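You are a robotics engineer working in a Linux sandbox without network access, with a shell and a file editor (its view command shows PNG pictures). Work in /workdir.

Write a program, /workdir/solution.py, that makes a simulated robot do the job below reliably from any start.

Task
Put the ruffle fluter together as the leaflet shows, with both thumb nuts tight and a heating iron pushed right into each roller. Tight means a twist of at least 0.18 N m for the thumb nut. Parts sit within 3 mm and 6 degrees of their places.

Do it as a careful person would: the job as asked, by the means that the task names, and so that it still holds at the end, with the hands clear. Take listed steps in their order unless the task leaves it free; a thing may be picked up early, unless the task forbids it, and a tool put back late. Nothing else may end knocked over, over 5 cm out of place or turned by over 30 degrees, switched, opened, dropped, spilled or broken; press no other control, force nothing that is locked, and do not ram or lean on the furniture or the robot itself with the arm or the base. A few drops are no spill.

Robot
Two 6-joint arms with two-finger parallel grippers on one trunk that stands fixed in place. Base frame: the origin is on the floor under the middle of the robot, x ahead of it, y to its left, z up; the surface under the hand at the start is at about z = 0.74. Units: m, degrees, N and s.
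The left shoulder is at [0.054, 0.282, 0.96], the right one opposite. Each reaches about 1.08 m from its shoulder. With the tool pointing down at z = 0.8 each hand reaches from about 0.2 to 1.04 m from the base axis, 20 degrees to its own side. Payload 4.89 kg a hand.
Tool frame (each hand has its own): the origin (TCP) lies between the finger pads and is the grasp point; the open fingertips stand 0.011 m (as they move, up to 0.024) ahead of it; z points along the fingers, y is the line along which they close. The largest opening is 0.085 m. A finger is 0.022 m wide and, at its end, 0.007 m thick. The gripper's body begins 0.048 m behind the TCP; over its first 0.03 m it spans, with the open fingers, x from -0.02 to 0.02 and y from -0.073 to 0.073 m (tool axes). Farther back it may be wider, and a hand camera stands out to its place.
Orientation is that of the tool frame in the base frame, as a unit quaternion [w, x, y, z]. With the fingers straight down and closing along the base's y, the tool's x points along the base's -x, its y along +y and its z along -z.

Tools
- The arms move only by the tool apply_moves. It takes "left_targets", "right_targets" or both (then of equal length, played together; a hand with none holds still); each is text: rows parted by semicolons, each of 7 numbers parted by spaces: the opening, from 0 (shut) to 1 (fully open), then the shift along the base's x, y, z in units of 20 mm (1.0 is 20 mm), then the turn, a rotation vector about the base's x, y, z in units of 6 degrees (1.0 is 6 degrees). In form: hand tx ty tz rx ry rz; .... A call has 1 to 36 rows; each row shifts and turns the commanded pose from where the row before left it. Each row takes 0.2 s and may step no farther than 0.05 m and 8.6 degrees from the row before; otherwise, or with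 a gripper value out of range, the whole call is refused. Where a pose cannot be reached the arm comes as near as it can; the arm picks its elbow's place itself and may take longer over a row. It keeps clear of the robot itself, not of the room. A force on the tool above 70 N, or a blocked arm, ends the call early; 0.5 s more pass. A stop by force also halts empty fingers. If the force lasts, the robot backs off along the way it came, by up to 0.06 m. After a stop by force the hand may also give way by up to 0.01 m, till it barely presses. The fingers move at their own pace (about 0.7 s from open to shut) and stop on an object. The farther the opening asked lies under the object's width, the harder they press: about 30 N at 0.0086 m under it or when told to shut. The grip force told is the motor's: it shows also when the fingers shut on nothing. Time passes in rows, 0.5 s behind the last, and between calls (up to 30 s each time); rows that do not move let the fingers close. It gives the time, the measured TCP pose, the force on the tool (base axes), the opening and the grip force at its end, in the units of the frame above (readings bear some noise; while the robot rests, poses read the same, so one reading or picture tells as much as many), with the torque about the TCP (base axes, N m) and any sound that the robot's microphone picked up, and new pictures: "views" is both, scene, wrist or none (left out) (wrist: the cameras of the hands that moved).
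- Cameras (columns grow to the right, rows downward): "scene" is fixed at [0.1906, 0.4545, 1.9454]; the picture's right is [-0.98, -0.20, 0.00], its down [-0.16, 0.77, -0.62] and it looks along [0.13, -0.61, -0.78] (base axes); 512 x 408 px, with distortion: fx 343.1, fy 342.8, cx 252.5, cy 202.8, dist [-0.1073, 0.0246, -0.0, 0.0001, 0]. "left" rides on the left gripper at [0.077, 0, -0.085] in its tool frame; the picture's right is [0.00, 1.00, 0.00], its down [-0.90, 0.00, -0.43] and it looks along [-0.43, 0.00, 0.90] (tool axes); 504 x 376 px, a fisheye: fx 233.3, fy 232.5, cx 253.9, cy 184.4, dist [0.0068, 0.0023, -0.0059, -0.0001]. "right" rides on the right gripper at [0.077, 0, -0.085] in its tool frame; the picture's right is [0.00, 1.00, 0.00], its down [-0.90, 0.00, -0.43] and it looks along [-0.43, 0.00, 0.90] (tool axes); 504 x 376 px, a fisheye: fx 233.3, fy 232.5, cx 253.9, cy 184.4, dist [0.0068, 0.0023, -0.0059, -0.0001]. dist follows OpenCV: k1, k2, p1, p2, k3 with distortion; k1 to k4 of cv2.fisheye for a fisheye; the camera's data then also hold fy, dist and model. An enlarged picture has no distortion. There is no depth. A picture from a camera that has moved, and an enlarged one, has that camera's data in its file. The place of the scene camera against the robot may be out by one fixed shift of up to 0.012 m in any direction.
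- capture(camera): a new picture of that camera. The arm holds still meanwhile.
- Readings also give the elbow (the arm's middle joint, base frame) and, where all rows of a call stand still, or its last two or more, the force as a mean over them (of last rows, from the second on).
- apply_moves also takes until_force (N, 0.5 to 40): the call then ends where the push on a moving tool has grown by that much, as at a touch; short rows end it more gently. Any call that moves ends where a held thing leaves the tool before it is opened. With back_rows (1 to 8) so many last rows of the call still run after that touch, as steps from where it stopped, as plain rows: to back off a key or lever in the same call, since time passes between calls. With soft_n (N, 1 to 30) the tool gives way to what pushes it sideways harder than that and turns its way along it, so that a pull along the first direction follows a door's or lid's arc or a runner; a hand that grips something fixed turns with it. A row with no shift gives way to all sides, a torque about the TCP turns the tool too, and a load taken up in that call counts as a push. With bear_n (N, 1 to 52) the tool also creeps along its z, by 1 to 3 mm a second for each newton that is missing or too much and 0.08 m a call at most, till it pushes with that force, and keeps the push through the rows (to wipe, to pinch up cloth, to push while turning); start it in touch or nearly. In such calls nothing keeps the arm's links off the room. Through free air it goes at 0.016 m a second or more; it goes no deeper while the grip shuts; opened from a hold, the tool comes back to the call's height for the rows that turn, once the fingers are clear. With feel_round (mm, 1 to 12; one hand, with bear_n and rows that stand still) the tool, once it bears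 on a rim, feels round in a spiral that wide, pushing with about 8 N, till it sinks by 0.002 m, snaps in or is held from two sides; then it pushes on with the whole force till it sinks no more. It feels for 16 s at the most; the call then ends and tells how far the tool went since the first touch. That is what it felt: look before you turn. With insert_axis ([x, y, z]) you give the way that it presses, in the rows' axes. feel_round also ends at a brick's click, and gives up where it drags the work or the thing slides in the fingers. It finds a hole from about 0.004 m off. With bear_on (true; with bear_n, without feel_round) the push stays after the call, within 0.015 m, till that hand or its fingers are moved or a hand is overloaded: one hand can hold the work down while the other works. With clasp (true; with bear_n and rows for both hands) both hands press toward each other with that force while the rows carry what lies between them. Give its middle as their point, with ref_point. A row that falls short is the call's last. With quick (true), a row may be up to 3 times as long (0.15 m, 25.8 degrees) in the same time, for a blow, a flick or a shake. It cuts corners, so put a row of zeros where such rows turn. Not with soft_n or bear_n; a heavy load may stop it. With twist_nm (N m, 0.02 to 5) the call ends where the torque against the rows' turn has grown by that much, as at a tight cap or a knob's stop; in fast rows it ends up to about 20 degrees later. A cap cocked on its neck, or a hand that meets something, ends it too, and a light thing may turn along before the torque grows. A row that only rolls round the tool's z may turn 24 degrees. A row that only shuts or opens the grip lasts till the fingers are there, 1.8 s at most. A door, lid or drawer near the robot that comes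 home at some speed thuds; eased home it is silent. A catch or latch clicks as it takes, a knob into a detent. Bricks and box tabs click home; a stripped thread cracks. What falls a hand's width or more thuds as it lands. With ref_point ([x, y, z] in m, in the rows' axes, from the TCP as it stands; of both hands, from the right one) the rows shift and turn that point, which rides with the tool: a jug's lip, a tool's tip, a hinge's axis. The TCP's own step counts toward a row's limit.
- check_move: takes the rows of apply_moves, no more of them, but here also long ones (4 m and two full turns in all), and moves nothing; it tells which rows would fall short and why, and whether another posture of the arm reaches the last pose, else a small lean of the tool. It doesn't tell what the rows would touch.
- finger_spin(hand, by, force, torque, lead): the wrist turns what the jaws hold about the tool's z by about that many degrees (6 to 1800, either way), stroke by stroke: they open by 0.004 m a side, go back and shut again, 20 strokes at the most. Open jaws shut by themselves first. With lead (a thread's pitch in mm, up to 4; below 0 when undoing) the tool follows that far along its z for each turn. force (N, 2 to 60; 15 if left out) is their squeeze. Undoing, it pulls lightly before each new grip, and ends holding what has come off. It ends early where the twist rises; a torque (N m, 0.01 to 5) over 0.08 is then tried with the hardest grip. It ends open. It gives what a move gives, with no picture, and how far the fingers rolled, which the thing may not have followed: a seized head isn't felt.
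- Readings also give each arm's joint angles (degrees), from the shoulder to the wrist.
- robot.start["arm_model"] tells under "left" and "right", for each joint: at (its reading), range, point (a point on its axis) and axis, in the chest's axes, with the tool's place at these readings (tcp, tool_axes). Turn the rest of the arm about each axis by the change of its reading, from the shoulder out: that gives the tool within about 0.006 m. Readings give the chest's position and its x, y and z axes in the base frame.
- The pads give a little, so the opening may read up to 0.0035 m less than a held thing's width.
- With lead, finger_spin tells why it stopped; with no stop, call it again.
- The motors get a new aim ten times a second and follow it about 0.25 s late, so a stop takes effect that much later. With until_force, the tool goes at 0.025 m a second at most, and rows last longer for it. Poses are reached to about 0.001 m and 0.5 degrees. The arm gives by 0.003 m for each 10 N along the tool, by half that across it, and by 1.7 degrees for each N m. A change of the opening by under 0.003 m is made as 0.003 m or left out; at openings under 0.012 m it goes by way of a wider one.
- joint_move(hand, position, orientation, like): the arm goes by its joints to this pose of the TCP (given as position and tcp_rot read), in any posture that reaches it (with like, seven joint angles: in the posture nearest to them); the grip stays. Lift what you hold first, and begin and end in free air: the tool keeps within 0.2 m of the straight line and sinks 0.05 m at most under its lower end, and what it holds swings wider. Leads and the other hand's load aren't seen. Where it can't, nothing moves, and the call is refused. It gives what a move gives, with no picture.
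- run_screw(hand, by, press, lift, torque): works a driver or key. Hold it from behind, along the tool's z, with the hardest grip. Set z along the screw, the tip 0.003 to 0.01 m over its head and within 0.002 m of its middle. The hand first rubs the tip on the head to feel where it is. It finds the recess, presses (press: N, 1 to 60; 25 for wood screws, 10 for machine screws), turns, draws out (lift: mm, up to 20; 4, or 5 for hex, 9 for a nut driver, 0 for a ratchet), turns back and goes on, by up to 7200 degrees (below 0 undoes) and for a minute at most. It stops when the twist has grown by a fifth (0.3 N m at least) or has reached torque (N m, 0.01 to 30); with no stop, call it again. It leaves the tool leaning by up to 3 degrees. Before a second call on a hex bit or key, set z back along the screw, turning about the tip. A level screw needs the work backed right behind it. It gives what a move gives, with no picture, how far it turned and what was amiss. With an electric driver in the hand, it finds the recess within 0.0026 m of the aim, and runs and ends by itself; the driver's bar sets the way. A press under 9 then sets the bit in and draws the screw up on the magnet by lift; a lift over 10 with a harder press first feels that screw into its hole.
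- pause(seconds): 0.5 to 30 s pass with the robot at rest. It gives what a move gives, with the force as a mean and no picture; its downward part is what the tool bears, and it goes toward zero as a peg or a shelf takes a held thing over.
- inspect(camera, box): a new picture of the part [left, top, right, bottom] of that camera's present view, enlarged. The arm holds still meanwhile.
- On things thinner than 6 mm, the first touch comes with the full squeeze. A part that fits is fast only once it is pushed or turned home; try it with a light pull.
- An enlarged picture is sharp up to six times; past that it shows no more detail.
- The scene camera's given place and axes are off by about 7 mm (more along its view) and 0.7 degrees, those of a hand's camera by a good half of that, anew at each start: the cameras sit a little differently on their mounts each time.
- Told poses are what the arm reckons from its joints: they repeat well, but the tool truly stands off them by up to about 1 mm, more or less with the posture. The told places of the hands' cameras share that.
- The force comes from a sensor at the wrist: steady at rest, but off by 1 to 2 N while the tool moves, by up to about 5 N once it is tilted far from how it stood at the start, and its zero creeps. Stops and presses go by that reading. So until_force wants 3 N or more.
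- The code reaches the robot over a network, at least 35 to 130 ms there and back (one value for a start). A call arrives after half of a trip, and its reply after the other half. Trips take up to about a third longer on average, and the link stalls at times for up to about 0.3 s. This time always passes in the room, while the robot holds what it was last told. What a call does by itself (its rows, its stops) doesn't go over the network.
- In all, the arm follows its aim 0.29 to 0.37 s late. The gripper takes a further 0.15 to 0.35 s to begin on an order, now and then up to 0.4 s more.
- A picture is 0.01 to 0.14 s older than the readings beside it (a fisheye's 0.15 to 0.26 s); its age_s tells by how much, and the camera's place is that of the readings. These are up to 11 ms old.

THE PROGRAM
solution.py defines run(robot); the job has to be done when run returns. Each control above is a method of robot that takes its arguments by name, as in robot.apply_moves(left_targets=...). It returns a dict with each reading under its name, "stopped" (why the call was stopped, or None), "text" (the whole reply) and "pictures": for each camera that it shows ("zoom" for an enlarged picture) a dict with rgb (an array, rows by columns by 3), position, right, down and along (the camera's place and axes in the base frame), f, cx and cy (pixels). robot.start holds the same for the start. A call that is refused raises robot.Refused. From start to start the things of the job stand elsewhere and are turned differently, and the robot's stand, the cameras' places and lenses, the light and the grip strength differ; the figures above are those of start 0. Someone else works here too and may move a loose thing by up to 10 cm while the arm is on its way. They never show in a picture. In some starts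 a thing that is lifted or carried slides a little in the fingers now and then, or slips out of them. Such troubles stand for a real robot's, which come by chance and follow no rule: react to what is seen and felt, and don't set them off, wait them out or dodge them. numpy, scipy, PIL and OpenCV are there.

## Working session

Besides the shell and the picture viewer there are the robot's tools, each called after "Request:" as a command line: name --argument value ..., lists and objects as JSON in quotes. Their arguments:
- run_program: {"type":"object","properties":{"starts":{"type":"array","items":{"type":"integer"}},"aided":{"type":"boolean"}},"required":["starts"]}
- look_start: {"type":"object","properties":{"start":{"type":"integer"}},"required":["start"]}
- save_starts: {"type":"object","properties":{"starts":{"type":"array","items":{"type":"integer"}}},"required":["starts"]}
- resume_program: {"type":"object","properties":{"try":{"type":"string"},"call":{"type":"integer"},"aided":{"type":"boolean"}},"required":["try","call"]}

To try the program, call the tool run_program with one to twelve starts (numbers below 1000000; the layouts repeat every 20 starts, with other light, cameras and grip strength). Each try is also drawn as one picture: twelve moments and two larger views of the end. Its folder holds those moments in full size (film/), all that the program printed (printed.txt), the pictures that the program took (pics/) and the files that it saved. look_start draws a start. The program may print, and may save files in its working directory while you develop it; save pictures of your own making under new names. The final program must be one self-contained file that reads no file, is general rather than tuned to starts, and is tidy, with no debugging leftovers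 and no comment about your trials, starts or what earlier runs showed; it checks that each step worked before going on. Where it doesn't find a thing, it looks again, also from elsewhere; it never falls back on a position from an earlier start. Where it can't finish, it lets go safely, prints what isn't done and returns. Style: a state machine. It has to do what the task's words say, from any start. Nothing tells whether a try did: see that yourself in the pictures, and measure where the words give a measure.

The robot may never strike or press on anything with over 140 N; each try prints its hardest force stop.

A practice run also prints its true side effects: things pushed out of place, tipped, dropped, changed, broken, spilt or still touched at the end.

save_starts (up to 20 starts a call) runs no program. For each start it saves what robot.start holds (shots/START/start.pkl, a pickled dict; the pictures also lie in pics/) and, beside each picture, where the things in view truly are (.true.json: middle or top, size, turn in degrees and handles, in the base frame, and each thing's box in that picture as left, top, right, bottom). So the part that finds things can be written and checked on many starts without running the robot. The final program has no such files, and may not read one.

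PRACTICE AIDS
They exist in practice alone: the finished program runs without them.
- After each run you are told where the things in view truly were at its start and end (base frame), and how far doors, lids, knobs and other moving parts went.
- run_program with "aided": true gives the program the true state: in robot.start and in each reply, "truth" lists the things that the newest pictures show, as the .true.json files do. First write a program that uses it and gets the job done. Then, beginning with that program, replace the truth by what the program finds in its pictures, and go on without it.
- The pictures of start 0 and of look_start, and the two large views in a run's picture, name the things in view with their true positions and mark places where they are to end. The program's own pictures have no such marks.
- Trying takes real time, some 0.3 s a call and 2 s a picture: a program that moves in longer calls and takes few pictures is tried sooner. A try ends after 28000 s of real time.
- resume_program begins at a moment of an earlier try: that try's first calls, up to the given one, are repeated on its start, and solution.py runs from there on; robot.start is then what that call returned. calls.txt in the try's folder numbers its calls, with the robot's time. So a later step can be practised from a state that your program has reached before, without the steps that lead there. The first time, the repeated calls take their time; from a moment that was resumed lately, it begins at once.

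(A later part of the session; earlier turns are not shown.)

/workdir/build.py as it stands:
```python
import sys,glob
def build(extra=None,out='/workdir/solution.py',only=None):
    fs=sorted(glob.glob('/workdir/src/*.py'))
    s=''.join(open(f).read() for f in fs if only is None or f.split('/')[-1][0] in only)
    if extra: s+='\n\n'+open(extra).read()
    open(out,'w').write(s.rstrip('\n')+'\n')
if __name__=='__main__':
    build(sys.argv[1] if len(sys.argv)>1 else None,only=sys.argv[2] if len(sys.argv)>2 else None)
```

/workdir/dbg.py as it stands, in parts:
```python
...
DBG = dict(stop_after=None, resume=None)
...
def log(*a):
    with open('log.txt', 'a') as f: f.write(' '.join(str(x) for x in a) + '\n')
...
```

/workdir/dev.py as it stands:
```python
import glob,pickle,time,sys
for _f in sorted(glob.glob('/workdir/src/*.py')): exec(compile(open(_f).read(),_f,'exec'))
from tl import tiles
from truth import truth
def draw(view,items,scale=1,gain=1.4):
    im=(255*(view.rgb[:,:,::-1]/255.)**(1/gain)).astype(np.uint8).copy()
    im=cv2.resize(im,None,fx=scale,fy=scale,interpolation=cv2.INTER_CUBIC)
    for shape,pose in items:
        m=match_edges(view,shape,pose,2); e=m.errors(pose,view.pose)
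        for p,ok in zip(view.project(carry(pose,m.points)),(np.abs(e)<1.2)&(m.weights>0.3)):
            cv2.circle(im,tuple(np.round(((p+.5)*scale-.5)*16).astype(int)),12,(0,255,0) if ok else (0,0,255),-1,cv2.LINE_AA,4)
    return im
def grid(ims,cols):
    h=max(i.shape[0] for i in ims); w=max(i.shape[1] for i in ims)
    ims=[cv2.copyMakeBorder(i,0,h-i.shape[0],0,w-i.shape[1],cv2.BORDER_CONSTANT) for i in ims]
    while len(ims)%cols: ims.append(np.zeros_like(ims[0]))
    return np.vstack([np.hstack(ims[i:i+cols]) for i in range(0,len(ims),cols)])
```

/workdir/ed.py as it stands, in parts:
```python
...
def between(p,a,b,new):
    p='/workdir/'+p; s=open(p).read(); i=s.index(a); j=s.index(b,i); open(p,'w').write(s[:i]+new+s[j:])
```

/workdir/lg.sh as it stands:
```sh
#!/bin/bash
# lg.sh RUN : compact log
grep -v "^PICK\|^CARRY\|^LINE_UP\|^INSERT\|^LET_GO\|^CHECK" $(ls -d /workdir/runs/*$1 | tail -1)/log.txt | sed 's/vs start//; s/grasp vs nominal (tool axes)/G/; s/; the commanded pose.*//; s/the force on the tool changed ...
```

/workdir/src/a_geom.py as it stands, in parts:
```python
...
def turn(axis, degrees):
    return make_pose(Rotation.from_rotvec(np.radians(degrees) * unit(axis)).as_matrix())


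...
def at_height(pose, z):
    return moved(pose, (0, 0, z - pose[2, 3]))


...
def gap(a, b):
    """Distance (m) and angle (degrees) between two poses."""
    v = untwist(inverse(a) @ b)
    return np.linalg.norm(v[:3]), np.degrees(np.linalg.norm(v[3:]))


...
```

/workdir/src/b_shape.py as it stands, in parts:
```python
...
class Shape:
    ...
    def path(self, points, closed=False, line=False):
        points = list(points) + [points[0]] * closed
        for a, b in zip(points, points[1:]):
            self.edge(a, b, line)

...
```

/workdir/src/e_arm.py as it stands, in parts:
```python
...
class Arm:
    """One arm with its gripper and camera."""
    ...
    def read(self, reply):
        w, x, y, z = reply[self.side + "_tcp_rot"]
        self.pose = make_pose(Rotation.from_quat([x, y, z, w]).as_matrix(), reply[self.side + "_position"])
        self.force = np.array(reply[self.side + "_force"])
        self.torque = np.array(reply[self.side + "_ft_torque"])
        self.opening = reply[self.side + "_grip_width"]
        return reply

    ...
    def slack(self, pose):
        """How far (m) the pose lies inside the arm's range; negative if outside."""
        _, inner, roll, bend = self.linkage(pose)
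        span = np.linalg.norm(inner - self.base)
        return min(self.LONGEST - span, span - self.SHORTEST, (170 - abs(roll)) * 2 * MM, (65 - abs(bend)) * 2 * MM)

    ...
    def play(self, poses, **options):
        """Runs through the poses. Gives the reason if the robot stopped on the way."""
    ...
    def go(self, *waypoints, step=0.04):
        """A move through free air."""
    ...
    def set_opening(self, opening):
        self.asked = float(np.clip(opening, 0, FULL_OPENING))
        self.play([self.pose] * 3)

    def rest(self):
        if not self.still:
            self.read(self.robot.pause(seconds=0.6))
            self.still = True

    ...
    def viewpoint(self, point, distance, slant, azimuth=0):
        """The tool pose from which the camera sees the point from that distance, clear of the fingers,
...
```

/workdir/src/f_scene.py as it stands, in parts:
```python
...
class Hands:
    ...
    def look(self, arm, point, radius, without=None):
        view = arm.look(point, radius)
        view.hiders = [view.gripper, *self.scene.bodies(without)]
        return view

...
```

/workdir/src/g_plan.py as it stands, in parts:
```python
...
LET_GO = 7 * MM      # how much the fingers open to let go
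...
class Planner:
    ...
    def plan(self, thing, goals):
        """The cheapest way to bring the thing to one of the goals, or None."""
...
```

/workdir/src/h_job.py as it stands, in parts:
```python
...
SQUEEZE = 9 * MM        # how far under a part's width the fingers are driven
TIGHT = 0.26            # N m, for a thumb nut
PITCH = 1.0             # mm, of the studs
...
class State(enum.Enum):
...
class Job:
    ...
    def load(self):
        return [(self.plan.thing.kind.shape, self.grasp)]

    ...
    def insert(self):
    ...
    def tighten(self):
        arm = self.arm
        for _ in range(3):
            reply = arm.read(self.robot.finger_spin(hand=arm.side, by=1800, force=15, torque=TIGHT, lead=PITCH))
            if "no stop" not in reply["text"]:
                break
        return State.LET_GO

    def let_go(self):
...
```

```bash
cd /workdir && ./lg.sh 019_start1 | sed -n '/CHOOSE.* plain roller/,$p' | cut -c1-200 | tail -n +12 | head -90; grep -h "plan" runs/01[6-9]*/log.txt | sed -E 's/.*-> (left |right )?(.*) tilts.*standoff ([0-9.]+).*/\2 \3/' | sort | uniq -c
```

```text
   stop 268 right [0.649 0.0306 0.8369] stopped in row 6 (right hand): touch
   at [0 0.1 0.2] [0 0.4 0] force [-0.5 -1.3 -2.2]
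   fit 60 plain roller share 0.54 merit 13  [-0.3 -0.7 -1.6] [-0.4 -1.1 -0.8]
CHOOSE call 273 view 61 t 510.1 left upper half bearing
   plan right half bearing [0.527 0.098 0.749] -> left upper half bearing tilts 0 0 grip [0 0 -14.1] [0 1.0 0] open 30.8 standoff 12.0 cost 6.6 goalcost 0 cpu 7.6
   fit 61 half bearing share 0.93 merit 127  [-1.4 1.8 0] [0 0 0.2]
   opening 18.9 G [-0.2 0 0.1] [0.3 -0.1 -0.2]
   fit 62 half bearing share 0.95 merit 121  [-0.6 -0.4 0.8] [-0.1 0.2 0.4]
   fit 62 half bearing share 0.96 merit 124  [0 0 -0.7] [0 0.4 0]
   opening 18.9 G [-0.2 -0.5 0.1] [0.2 0.5 0.1]
   fit 63 half bearing share 0.94 merit 128  [-0.6 0.2 1.0] [0.1 -0.3 0]
   fit 63 half bearing share 0.86 merit 106  [0 0.1 -0.8] [0.1 0.4 -0.1]
   fit 63 frame share 0.83 merit 72  [-1.2 1.3 0] [0 0 0]
   opening 18.9 G [-0.2 -0.2 0.4] [0.4 0.6 0]
   at [-0.2 0 12.4] [0.2 0.1 -0.3] force [-0.1 -1.0 -1.2]
   fit 64 half bearing share 0.87 merit 98  [-1.3 0.1 9.9] [0.2 -3.2 0.2]
CHOOSE call 299 view 65 t 552.9 left upper half bearing
   plan right half bearing [0.621 0.162 0.749] -> free spot tilts 0 0 grip [0 0 -13.2] [-1.0 0 0] open 43.9 standoff 0 cost 1.9 goalcost 0 cpu 11.4
   fit 65 half bearing share 0.94 merit 130  [-1.9 1.7 0] [0 0 0.3]
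   opening 32.0 G [-0.3 0 -0.7] [-0.1 -0.3 -0.1]
   fit 66 half bearing share 0.91 merit 104  [-0.7 -0.5 1.8] [0.3 1.2 0.4]
   fit 66 half bearing share 0.93 merit 110  [0 -0.1 -0.8] [-0.1 -1.1 -0.1]
   opening 32.0 G [-0.3 -0.5 0.3] [0.1 -0.1 0.2]
   fit 67 half bearing share 0.93 merit 119  [-0.1 0.2 0.6] [0.2 0 0.2]
   fit 67 half bearing share 0.93 merit 119  [0 0 -0.2] [0.1 -0.1 0.1]
   fit 67 frame share 0.12 merit 0  [-0.4 0 0] [0 0 0]
   opening 32.0 G [-0.3 -0.4 0.7] [0.3 -0.2 0.4]
   at [-0.1 -0.2 -1.3] [-0.3 0.1 0] force [-0.4 -0.7 2.5]
   fit 68 half bearing share 0.97 merit 160  [-0.9 -0.9 -1.4] [-0.2 0.3 -0.1]
CHOOSE call 325 view 69 t 601.3 left upper half bearing
   plan right half bearing [0.479 0.141 0.747] -> left upper half bearing tilts 0 0 grip [0 0 -19.6] [0 1.0 0] open 30.8 standoff 18.0 cost 9.9 goalcost 0 cpu 3.9
   fit 69 half bearing share 0.97 merit 140  [-0.1 -0.2 0] [0 0 0.1]
   opening 18.9 G [0.1 0.1 -0.1] [-0.4 -0.1 0]
   fit 70 half bearing share 0.84 merit 100  [0.2 0 -0.6] [0.2 0.6 0.2]
   fit 70 half bearing share 0.85 merit 102  [0 0 0.4] [0.2 0 0]
   opening 18.9 G [0.1 0.1 -0.3] [-0.1 0.4 0.2]
   fit 71 half bearing share 0.88 merit 102  [-0.3 -0.5 -0.3] [0.1 0 -0.2]
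   fit 71 half bearing share 0.88 merit 101  [0 0 -0.3] [0 0.2 0]
   fit 71 frame share 0.18 merit -54  [-0.2 0.3 0] [0 0 0]
   opening 18.9 G [0.1 -0.5 -1.0] [0 0.5 0]
   stop 342 right [0.6495 0.0879 0.8825] stopped in row 8 (right hand): touch
   at [-0.3 0.2 27.1] [0.1 0.3 0.1] force [-0.3 0.2 0.1]
   fit 72 half bearing share 0.82 merit 95  [-0.2 0.2 0.3] [0.8 0 0]
   fit 72 frame share 0.29 merit -38  [-0.2 0.2 0] [0 0 0]
   opening 18.9 G [-0.1 -0.3 -0.7] [0.9 0.5 0]
   stop 350 right [0.6505 0.0872 0.8825] stopped in row 8 (right hand): touch
   at [-0.1 1.2 26.8] [-0.3 0.2 -0.2] force [-0.4 -0.8 0.8]
   fit 73 half bearing share 0.85 merit 103  [0 -0.1 -0.3] [0.5 0 0.1]
   fit 73 half bearing share 0.86 merit 107  [0 0 0] [0.2 0 0.1]
   fit 73 frame share 0.18 merit -58  [0 0.4 0] [0 0 0]
   opening 18.9 G [-0.1 -0.4 -1.0] [1.5 0.5 0.2]
   stop 358 right [0.6491 0.0872 0.8824] stopped in row 8 (right hand): touch
   at [-0.2 -0.1 27.0] [-0.1 0 0.1] force [0 -0.5 0.2]
   fit 74 half bearing share 0.85 merit 94  [0.3 -0.2 0.3] [0 -0.1 0.1]
   fit 74 frame share 0.28 merit -40  [-0.2 0 0] [0 0 0]
   opening 18.9 G [0.2 -0.6 -0.8] [1.5 0.4 0.3]
   stop 363 right [0.6498 0.0874 0.8825] stopped in row 8 (right hand): touch
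   at [-0.2 0.3 26.8] [0.1 0 0] force [0.1 -0.6 -0.2]
   !!! Trouble the half bearing does not go in
RECOVER call 364 view 75 t 654.6 
   stop 366 right [0.4806 0.1398 0.7743] stopped in row 7 (right hand): touch
SEEK call 368 view 75 t 662.5 
   last loose half bearing [0.4793 0.1394 0.7489] up [0 0 -1.0] q 0.89
CHOOSE call 377 view 78 t 676.7 left upper half bearing
   plan left half bearing [0.479 0.139 0.749] -> left upper half bearing tilts 0 0 grip [0 0 -19.6] [0 1.0 0] open 30.8 standoff 18.0 cost 9.9 goalcost 0 cpu 4.0
   fit 78 half bearing share 0.96 merit 138  [1.5 -1.6 0] [0 0 0.2]
   opening 18.9 G [-0.1 0 -0.1] [0.2 0.1 -0.1]
   fit 79 half bearing share 0.96 merit 124  [0 0.6 -0.1] [-0.3 -0.5 0.5]
   fit 79 half bearing share 0.96 merit 122  [0 0 0.1] [-0.1 0 -0.1]
   opening 18.9 G [-0.1 0.6 -0.2] [-0.2 -0.5 0.3]
   fit 80 half bearing share 0.94 merit 113  [0.3 -1.5 0.4] [-0.4 1.1 -0.2]
   fit 80 half bearing share 0.91 merit 108  [0 0 0.4] [-0.2 -0.2 0]
   fit 80 frame share 0.83 merit 55  [1.5 -0.7 0] [0 0 0]
   opening 18.9 G [-0.1 -0.9 0.6] [-0.8 0.4 0.2]
   stop 395 left [0.6509 0.0876 0.8843] stopped in row 8 (left hand): touch
   at [0.3 0.2 27.3] [0.1 -0.2 -0.3] force [0.3 0.7 1.0]
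   fit 81 half bearing share 0.94 merit 116  [0.1 0.3 -0.6] [0.2 0.5 0.1]
   fit 81 frame share 0.51 merit 2  [0.3 -0.5 0] [0 0 0]
   opening 18.9 G [0 -0.5 0.1] [-0.6 1.0 0.3]
   stop 400 left [0.6497 0.0872 0.8837] stopped in row 8 (left hand): touch
   at [0.3 0.3 27.2] [0 0.3 -0.4] force [0.5 0.2 0.1]
   fit 82 half bearing share 0.91 merit 107  [0.4 -0.3 -0.4] [1.3 1.1 -0.2]
   fit 82 half bearing share 0.94 merit 116  [0 0 0.6] [0.4 -0.3 0.1]
   fit 82 frame share 0.86 merit 63  [1.3 -0.7 0] [0 0 0]
   opening 18.9 G [0 -0.9 0.2] [1.1 1.8 0.2]
   stop 408 left [0.65 0.0865 0.8833] stopped in row 8 (left hand): touch
   at [0.4 0.1 26.7] [0 0.1 0.1] force [0.3 0.5 0.5]
   fit 83 half bearing share 0.94 merit 119  [0.4 0.1 -1.2] [1.0 1.5 -0.1]
   fit 83 frame share 0.91 merit 62  [1.4 -0.6 0] [0 0 0]
   opening 18.9 G [0.4 -0.8 -1.0] [2.1 3.3 0.1]
      5 crank roller 0.0
      1 double bearing 0.0
     14 double bearing 8.0
      3 feed block 0.0
      4 free spot 0.0
      8 lower half bearing 10.0
      1 lower half bearing 16.0
      1 lower half bearing 6.0
      5 lower heating iron 0.0
      5 plain roller 0.0
     13 rubber buffer 6.0
     11 thumb nut 0.0
      7 upper half bearing 12.0
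      2 upper half bearing 18.0
      5 upper heating iron 0.0
      4 yoke 0.0
```

```bash
cd /workdir && cat ed.py | head -20; cat runs/019_start1/printed.txt; ls shots | head -3; python3 - <<'E'
import json,glob
f=sorted(glob.glob('/workdir/shots/*/pics/*scene*.true.json'))[0]
d=json.load(open(f)); print(str(d)[:900])
E
python3 - <<'E'
import sys; sys.path.insert(0,'/workdir')
from ed import *
between('/workdir/src/h_job.py','    def tighten(self):','    def let_go(self):','''    def tighten(self):
        arm = self.arm
        for _ in range(4):
            reply = arm.read(self.robot.finger_spin(hand=arm.side, by=1800, force=15, torque=TIGHT, lead=PITCH))
            if reply["stopped"] or reply["fingers rolled"] < 900:
                break
        log('keys', list(reply))
        for twist_nm in (0.15, 0.22, 0.22):
            arm.set_opening(self.plan.grip.width - SQUEEZE)
            arm.rest()
            start = arm.pose
            log('before', arm.torque, arm.force, arm.opening)
            r = arm.play([start @ turn(Z, a) for a in np.arange(1, 16, 1.0)], twist_nm=twist_nm)
            log('twist', twist_nm, r, gap(start, arm.pose), arm.torque, arm.force)
            arm.rest()
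            log('rest', gap(start, arm.pose), arm.torque, arm.force)
            arm.set_opening(self.plan.grip.width + LET_GO)
            arm.rest()
            log('open', arm.torque, arm.force)
        return State.LET_GO

''')
E
grep -n "def tighten" -B2 -A4 src/h_job.py | head; cat > dbg_opts.py <<'E'
DBG.update(stop_after=13, resume='/workdir/runs/019_start3/snap/484.pkl', most_time=3000)
E
sed -i "s/r\['text'\]\[:1500\].replace('\\\\n', ' | ') if k == 'finger_spin'/r['text'].split('chest axes')[-1][50:].replace('\\\\n', ' | ') + r['text'][:60].replace('\\\\n', ' | ') if k == 'finger_spin'/" dbg.py; grep -n "chest axes" dbg.py; python3 build.py dbg.py
```

```text
def sub(p,a,b):
    p='/workdir/'+p; s=open(p).read(); assert s.count(a)==1,(p,a,s.count(a)); open(p,'w').write(s.replace(a,b))
def between(p,a,b,new):
    p='/workdir/'+p; s=open(p).read(); i=s.index(a); j=s.index(b,i); open(p,'w').write(s[:i]+new+s[j:])
PICK: the left hand was stopped: stopped in row 3 (left hand): the held thing left the tool; the commanded pose is now the measured one
INSERT: the half bearing does not go in
INSERT: the half bearing does not go in
RECOVER: the left hand was stopped: stopped in row 7 (left hand): the held thing left the tool; the commanded pose is now the measured one
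Not done: left upper half bearing, right upper half bearing, left rubber buffer, right rubber buffer, yoke, left thumb nut, right thumb nut, feed block, lower heating iron, upper heating iron
calls 419 views 84 clock 747.0 real 687
0
1
10
{'time_s': 0.0, 'things': [{'name': 'half bearing', 'centre': [0.43, 0.173, 0.748], 'size': [0.019, 0.032, 0.016], 'yaw': 23.0, 'tilt': 0, 'foot_top_z': [0.74, 0.756], 'box': [199, 342, 206, 353]}, {'name': 'half bearing', 'centre': [0.412, 0.109, 0.748], 'size': [0.019, 0.032, 0.016], 'yaw': -59.0, 'tilt': 180, 'foot_top_z': [0.74, 0.756], 'box': [207, 326, 217, 335]}, {'name': 'double bearing', 'centre': [0.665, 0.275, 0.755], 'size': [0.019, 0.032, 0.03], 'yaw': -117.0, 'tilt': 0, 'foot_top_z': [0.74, 0.77]}, {'name': 'rubber buffer', 'centre': [0.517, -0.163, 0.747], 'size': [0.019, 0.032, 0.014], 'yaw': -135.0, 'tilt': 0, 'foot_top_z': [0.74, 0.754], 'box': [201, 253, 209, 262]}, {'name': 'half bearing', 'centre': [0.796, 0.023, 0.748], 'size': [0.019, 0.032, 0.016], 'yaw': 28.0, 'tilt': 0, 'foot_top_z': [0.74, 0.756], 'box': [118, 281, 125, 289]}, {'name': 'half bearing', 'centre':
166-        return State.LINE_UP
167-
168:    def tighten(self):
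169-        arm = self.arm
170-        for _ in range(3):
171-            reply = arm.read(self.robot.finger_spin(hand=arm.side, by=1800, force=15, torque=TIGHT, lead=PITCH))
172-            if "no stop" not in reply["text"]:
15:                log('   stop', s.calls, side, r[side + '_position'], r.get('stopped'), r['text'].split('chest axes')[-1][50:].replace('\n', ' | ') + r['text'][:60].replace('\n', ' | ') if k == 'finger_spin' else '')Traceback (most recent call last):
  File "<stdin>", line 3, in <module>
  File "/workdir/ed.py", line 4, in between
    p='/workdir/'+p; s=open(p).read(); i=s.index(a); j=s.index(b,i); open(p,'w').write(s[:i]+new+s[j:])
                       ~~~~^^^
FileNotFoundError: [Errno 2] No such file or directory: '/workdir//workdir/src/h_job.py'
```

```bash
cd /workdir && python3 - <<'E'
from ed import *
between('src/h_job.py','    def tighten(self):','    def let_go(self):','''    def tighten(self):
        arm = self.arm
        for _ in range(4):
            reply = arm.read(self.robot.finger_spin(hand=arm.side, by=1800, force=15, torque=TIGHT, lead=PITCH))
            if reply["stopped"] or reply["fingers rolled"] < 900:
                break
        log('keys', list(reply)[-8:])
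        for twist_nm in (0.15, 0.22, 0.22):
            arm.set_opening(self.plan.grip.width - SQUEEZE)
            arm.rest()
            start = arm.pose
            log('before', arm.torque, arm.force, arm.opening)
            r = arm.play([start @ turn(Z, a) for a in np.arange(1, 16, 1.0)], twist_nm=twist_nm)
            log('twist', twist_nm, r, gap(start, arm.pose), arm.torque, arm.force)
            arm.rest()
            log('rest', gap(start, arm.pose), arm.torque, arm.force)
            arm.set_opening(self.plan.grip.width + LET_GO)
            arm.rest()
            log('open', arm.torque, arm.force)
        return State.LET_GO

''')
E
python3 build.py dbg.py
```

```text
(no output)
```

Request:
resume_program --try "019_start3" --call 484

```text
start 3: the program ran to its end; ended at 1164 s after 37 calls; force stops 0; side effects: none; picture: runs/020_start3/film.png
truly, at the start (base frame, m): half bearing middle [0.523, -0.027, 0.748], turned -143.0 degrees; half bearing middle [0.486, 0.072, 0.748], turned -120.0 degrees; double bearing middle [0.748, -0.001, 0.755], turned -154.0 degrees; rubber buffer middle [0.563, -0.088, 0.747], turned -4.0 degrees; half bearing middle [0.575, 0.283, 0.748], turned -121.0 degrees; half bearing middle [0.553, 0.079, 0.748], turned -80.0 degrees; double bearing middle [0.792, 0.012, 0.755], turned 179.0 degrees; rubber buffer middle [0.465, -0.159, 0.747], turned 50.0 degrees; crank roller middle [0.65, -0.273, 0.774], turned -110.0 degrees; plain roller middle [0.713, -0.275, 0.784], turned -110.0 degrees; heating iron middle [0.768, -0.279, 0.774], turned -110.0 degrees; heating iron middle [0.81, -0.294, 0.774], turned -110.0 degrees; fluter yoke middle [0.741, 0.143, 0.753], turned 157.0 degrees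; feed block middle [0.804, -0.079, 0.767], turned 170.0 degrees; thumb nut middle [0.824, 0.06, 0.748], turned -13.0 degrees; thumb nut middle [0.839, -0.165, 0.748], turned 62.0 degrees
truly, at the end (base frame, m): half bearing middle [0.65, -0.128, 0.782], turned -90.0 degrees; half bearing middle [0.65, -0.012, 0.828], turned -90.0 degrees; double bearing middle [0.65, -0.128, 0.805], turned -90.0 degrees; rubber buffer middle [0.65, -0.128, 0.843], turned 90.0 degrees; half bearing middle [0.65, -0.012, 0.782], turned -90.0 degrees; half bearing middle [0.65, -0.128, 0.828], turned 90.0 degrees; double bearing middle [0.65, -0.012, 0.805], turned 90.0 degrees; rubber buffer middle [0.65, -0.012, 0.843], turned -90.0 degrees; crank roller middle [0.65, -0.089, 0.779], turned -90.0 degrees; plain roller middle [0.65, -0.069, 0.82], turned -90.0 degrees; heating iron middle [0.768, -0.279, 0.774], turned -110.0 degrees; heating iron middle [0.81, -0.294, 0.774], turned -110.0 degrees; fluter yoke middle [0.651, -0.069, 0.863], turned -90.0 degrees; feed block middle [0.804, -0.079, 0.767], turned 170.0 degrees; thumb nut middle [0.669, -0.128, 0.864], turned -17.0 degrees; thumb nut middle [0.669, -0.012, 0.867], turned -22.0 degrees
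Not done: feed block, lower heating iron, upper heating iron
calls 37 views 2 clock 1163.7 real 185
```

```bash
cd /workdir && cat runs/020_start3/log.txt | cut -c1-420
```

```text
CHOOSE call 0 view 0 t 0 right thumb nut
   plan left thumb nut [0.669, -0.128, 0.869] -> right thumb nut tilts 1 0 grip [0.0, 0.0, 30.7] [0.97, 0.26, -0.0] open 37.4 standoff 0.0 cost -19.1 goalcost -20.0 cpu 2.3
PICK call 0 view 0 t 0 
   fit 0 thumb nut share 0.85 merit 72 vs start [0.7, 0.2, 0.0] [-0.0, 0.0, 0.9]
   opening 25.3 grasp vs nominal (tool axes) [-0.2, -0.0, -0.2] [-0.3, -0.1, -0.4]
INSERT call 10 view 1 t 1023.5 
   stop 11 left [0.6693, -0.1278, 0.892] stopped in row 2 (left hand): the force on the tool changed by as much as was asked; the commanded pose now lies on the row's line, as far along as the tool got 
   at [-0.4, 0.0, 4.1] [0.4, -0.4, 0.6] force [0.4, 0.3, 1.1]
TIGHTEN call 11 view 1 t 1024.6 
   stop 12 left [0.6688, -0.1276, 0.8894] None 0]] | fingers rolled: 1010.0 | strokes: 7clock: 1089.4 | left_position: [0.6688, -0.1276, 0.8894] | left_
   stop 13 left [0.6694, -0.1276, 0.8895] the twist at the wrist rose to the torque asked for 0]] | fingers rolled: 182.0 | strokes: 4 | stopped: the twist at the wrist rose to the torque asked forclock: 1124.0 | left_position: [0.6694, -0.1276, 0.8895] | left_
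keys ['right_grasp_force', 'right_joint angles', 'right_elbow', 'chest position', 'chest axes', 'fingers rolled', 'strokes', 'pictures']
before [-0.03  0.01  0.  ] [-0.3  0.7  1. ] 0.025
   stop 16 left [0.6694, -0.1276, 0.8895] stopped in row 6 (left hand): the torque grew by the amount asked; the commanded pose is now the measured one 
twist 0.15 stopped in row 6 (left hand): the torque grew by the amount asked; the commanded pose is now the measured one (np.float64(9.9999999999943e-05), np.float64(4.681606559382776)) [-0.03  0.01 -0.04] [ 0.8 -0.2  0.3]
rest (np.float64(9.9999999999943e-05), np.float64(4.681606559382776)) [ 0.   -0.01 -0.02] [-0.6  0.6  1.1]
open [ 0.03 -0.01 -0.01] [ 0.  -0.3  0.6]
before [0.03 0.   0.01] [ 0.3 -0.4  0.4] 0.025
   stop 22 left [0.6694, -0.1276, 0.8895] stopped in row 4 (left hand): the torque grew by the amount asked; the commanded pose is now the measured one 
twist 0.22 stopped in row 4 (left hand): the torque grew by the amount asked; the commanded pose is now the measured one (np.float64(0.0), np.float64(1.535865888706062)) [ 0.02  0.09 -0.06] [ 1.1 -0.5  0.4]
rest (np.float64(0.0), np.float64(1.431778007168074)) [ 0.03 -0.07 -0.04] [-1.2  0.4  0.7]
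open [-0.02  0.07  0.  ] [0.6 0.2 0.2]
before [-0.05  0.1   0.03] [ 1.6 -0.5  0.2] 0.025
   stop 28 left [0.6694, -0.1276, 0.8896] stopped in row 7 (left hand): the torque grew by the amount asked; the commanded pose is now the measured one 
twist 0.22 stopped in row 7 (left hand): the torque grew by the amount asked; the commanded pose is now the measured one (np.float64(0.0), np.float64(4.665081135214902)) [ 0.03  0.05 -0.05] [ 0.4 -0.1  0.4]
rest (np.float64(0.0), np.float64(4.563028127353785)) [-0.01  0.02 -0.02] [0.3 0.1 0.4]
open [0.06 0.03 0.02] [ 0.2 -0.5  0.4]
LET_GO call 31 view 1 t 1151.7 
CHECK call 33 view 1 t 1154.2 
   fit 1 thumb nut share 0.86 merit 80 vs start [-0.6, -0.2, 1.2] [0.8, -0.6, -0.0]
FINISH call 36 view 2 t 1158.3 
```

```bash
cd /workdir && python3 sv.py 019_start6 103 121 -c 2 -s 1.0 && python3 - <<'E'
from PIL import Image
print(Image.open('/workdir/v/a.png').size)
E
```

```text
(1008, 504)
```

View /workdir/v/a.png

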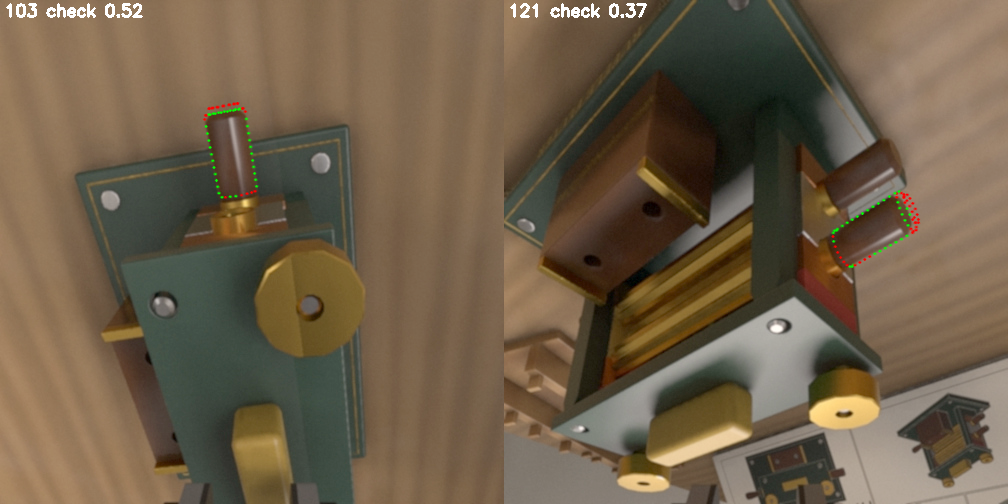

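```bash
cd /workdir && sed -n '410,416p' runs/019_start2/calls.txt | cut -c1-200; cat > exp1.py <<'E'
import pickle
def run(robot):
    first = pickle.load(open('/workdir/runs/019_start2/start.pkl', 'rb'))
    class R:
        start = {**first, **robot.start, 'pictures': first['pictures']}
        def __getattr__(s, k): return getattr(robot, k)
    r = R(); left, right = Arm(r, 'left'), Arm(r, 'right')
    left.asked = 0.005; right.asked = right.opening
    p = np.array([0.6, -0.07, 0.855])
    pose = right.viewpoint(p, 0.24, 72, -35)
    print(np.round(pose, 3), right.slack(pose))
    right.go(at_height(pose, 1.05), pose)
    def shot(n):
        v = right.look(p, 0.085); cv2.imwrite(n, v.rgb[..., ::-1])
    shot('a.png')
    print(left.pose[:3, 3])
    rep = robot.apply_moves(left_targets=';'.join(['%f 0 0 0 0 0 0' % (0.005 / 0.085)] * 2), bear_n=10, feel_round=2, insert_axis=[0, 0, -1])
    print(rep['left_position'], rep['left_force'], rep['clock'], rep['stopped'], rep['text'].split('chest axes')[-1][50:], list(rep)[-5:])
    shot('b.png')
E
python3 build.py exp1.py
```

```text
410 737.3 s apply_moves
411 738.2 s apply_moves
412 739.1 s apply_moves
413 740.0 s apply_moves
414 742.2 s apply_moves
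415 743.5 s apply_moves
416 744.6 s pause
```

Request:
resume_program --try "019_start2" --call 414

```text
start 2: the program ran to its end; ended at 752 s after 5 calls; force stops 0; side effects: fluter yoke is still touched; picture: runs/021_start2/film.png
truly, at the start (base frame, m): half bearing middle [0.606, 0.145, 0.748], turned -7.0 degrees; half bearing middle [0.381, 0.096, 0.748], turned -108.0 degrees; double bearing middle [0.768, 0.176, 0.755], turned -148.0 degrees; rubber buffer middle [0.537, 0.323, 0.747], turned -97.0 degrees; half bearing middle [0.525, 0.04, 0.748], turned 87.0 degrees; half bearing middle [0.508, 0.106, 0.748], turned -125.0 degrees; double bearing middle [0.689, 0.061, 0.755], turned 46.0 degrees; rubber buffer middle [0.434, -0.113, 0.747], turned -34.0 degrees; crank roller middle [0.506, -0.275, 0.755], turned 68.0 degrees; plain roller middle [0.691, -0.26, 0.784], turned -95.0 degrees; heating iron middle [0.745, -0.25, 0.774], turned -95.0 degrees; heating iron middle [0.79, -0.253, 0.774], turned -95.0 degrees; fluter yoke middle [0.638, 0.252, 0.753], turned -10.0 degrees; feed block middle [0.778, 0.114, 0.767], turned 172.0 degrees; thumb nut middle [0.734, -0.05, 0.748], turned 48.0 degrees; thumb nut middle [0.679, -0.049, 0.748], turned -88.0 degrees
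truly, at the end (base frame, m): half bearing middle [0.6, -0.012, 0.782], turned 90.0 degrees; half bearing middle [0.6, -0.012, 0.828], turned 89.0 degrees; double bearing middle [0.6, -0.128, 0.805], turned -90.0 degrees; rubber buffer middle [0.6, -0.012, 0.843], turned -90.0 degrees; half bearing middle [0.6, -0.128, 0.782], turned 90.0 degrees; half bearing middle [0.6, -0.128, 0.828], turned 90.0 degrees; double bearing middle [0.6, -0.012, 0.805], turned 90.0 degrees; rubber buffer middle [0.6, -0.128, 0.843], turned -90.0 degrees; crank roller middle [0.599, -0.09, 0.779], turned -90.0 degrees; plain roller middle [0.6, -0.07, 0.82], turned -90.0 degrees; heating iron middle [0.745, -0.25, 0.774], turned -95.0 degrees; heating iron middle [0.79, -0.253, 0.774], turned -95.0 degrees; fluter yoke middle [0.6, -0.071, 0.863], turned -90.0 degrees; feed block middle [0.778, 0.114, 0.767], turned 172.0 degrees; thumb nut middle [0.734, -0.05, 0.748], turned 48.0 degrees; thumb nut middle [0.679, -0.049, 0.748], turned -88.0 degrees
[[-0.448  0.243  0.86   0.486]
 [ 0.112  0.97  -0.216 -0.041]
 [-0.887  0.    -0.462  0.958]
 [ 0.     0.     0.     1.   ]] 0.02809539468051105
[ WARN:0@453.037] global loadsave.cpp:1063 imwrite_ Unsupported depth image for selected encoder is fallbacked to CV_8U.
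[ 0.5995 -0.0714  0.8902]
[0.5993, -0.0713, 0.8847] [0.3, 0.6, -1.0] 752.2 stopped in row 2 (left hand): it sank and bears again, or is held from two sides; the commanded pose is now the measured one 0]]
stopped in row 2 (left hand): it sank and bears again, or is held from two sides; the commanded pose is now the measured one ['the left tool went since the first touch', 'chest position', 'chest axes', 'stopped in row 2 (left hand)', 'pictures']
```

```bash
cd /workdir && python3 -c "
import cv2,numpy as np
a=[cv2.imread('runs/021_start2/'+n) for n in ('a.png','b.png')]
cv2.imwrite('v/a.png',np.hstack(a))"
```

```text
(no output)
```

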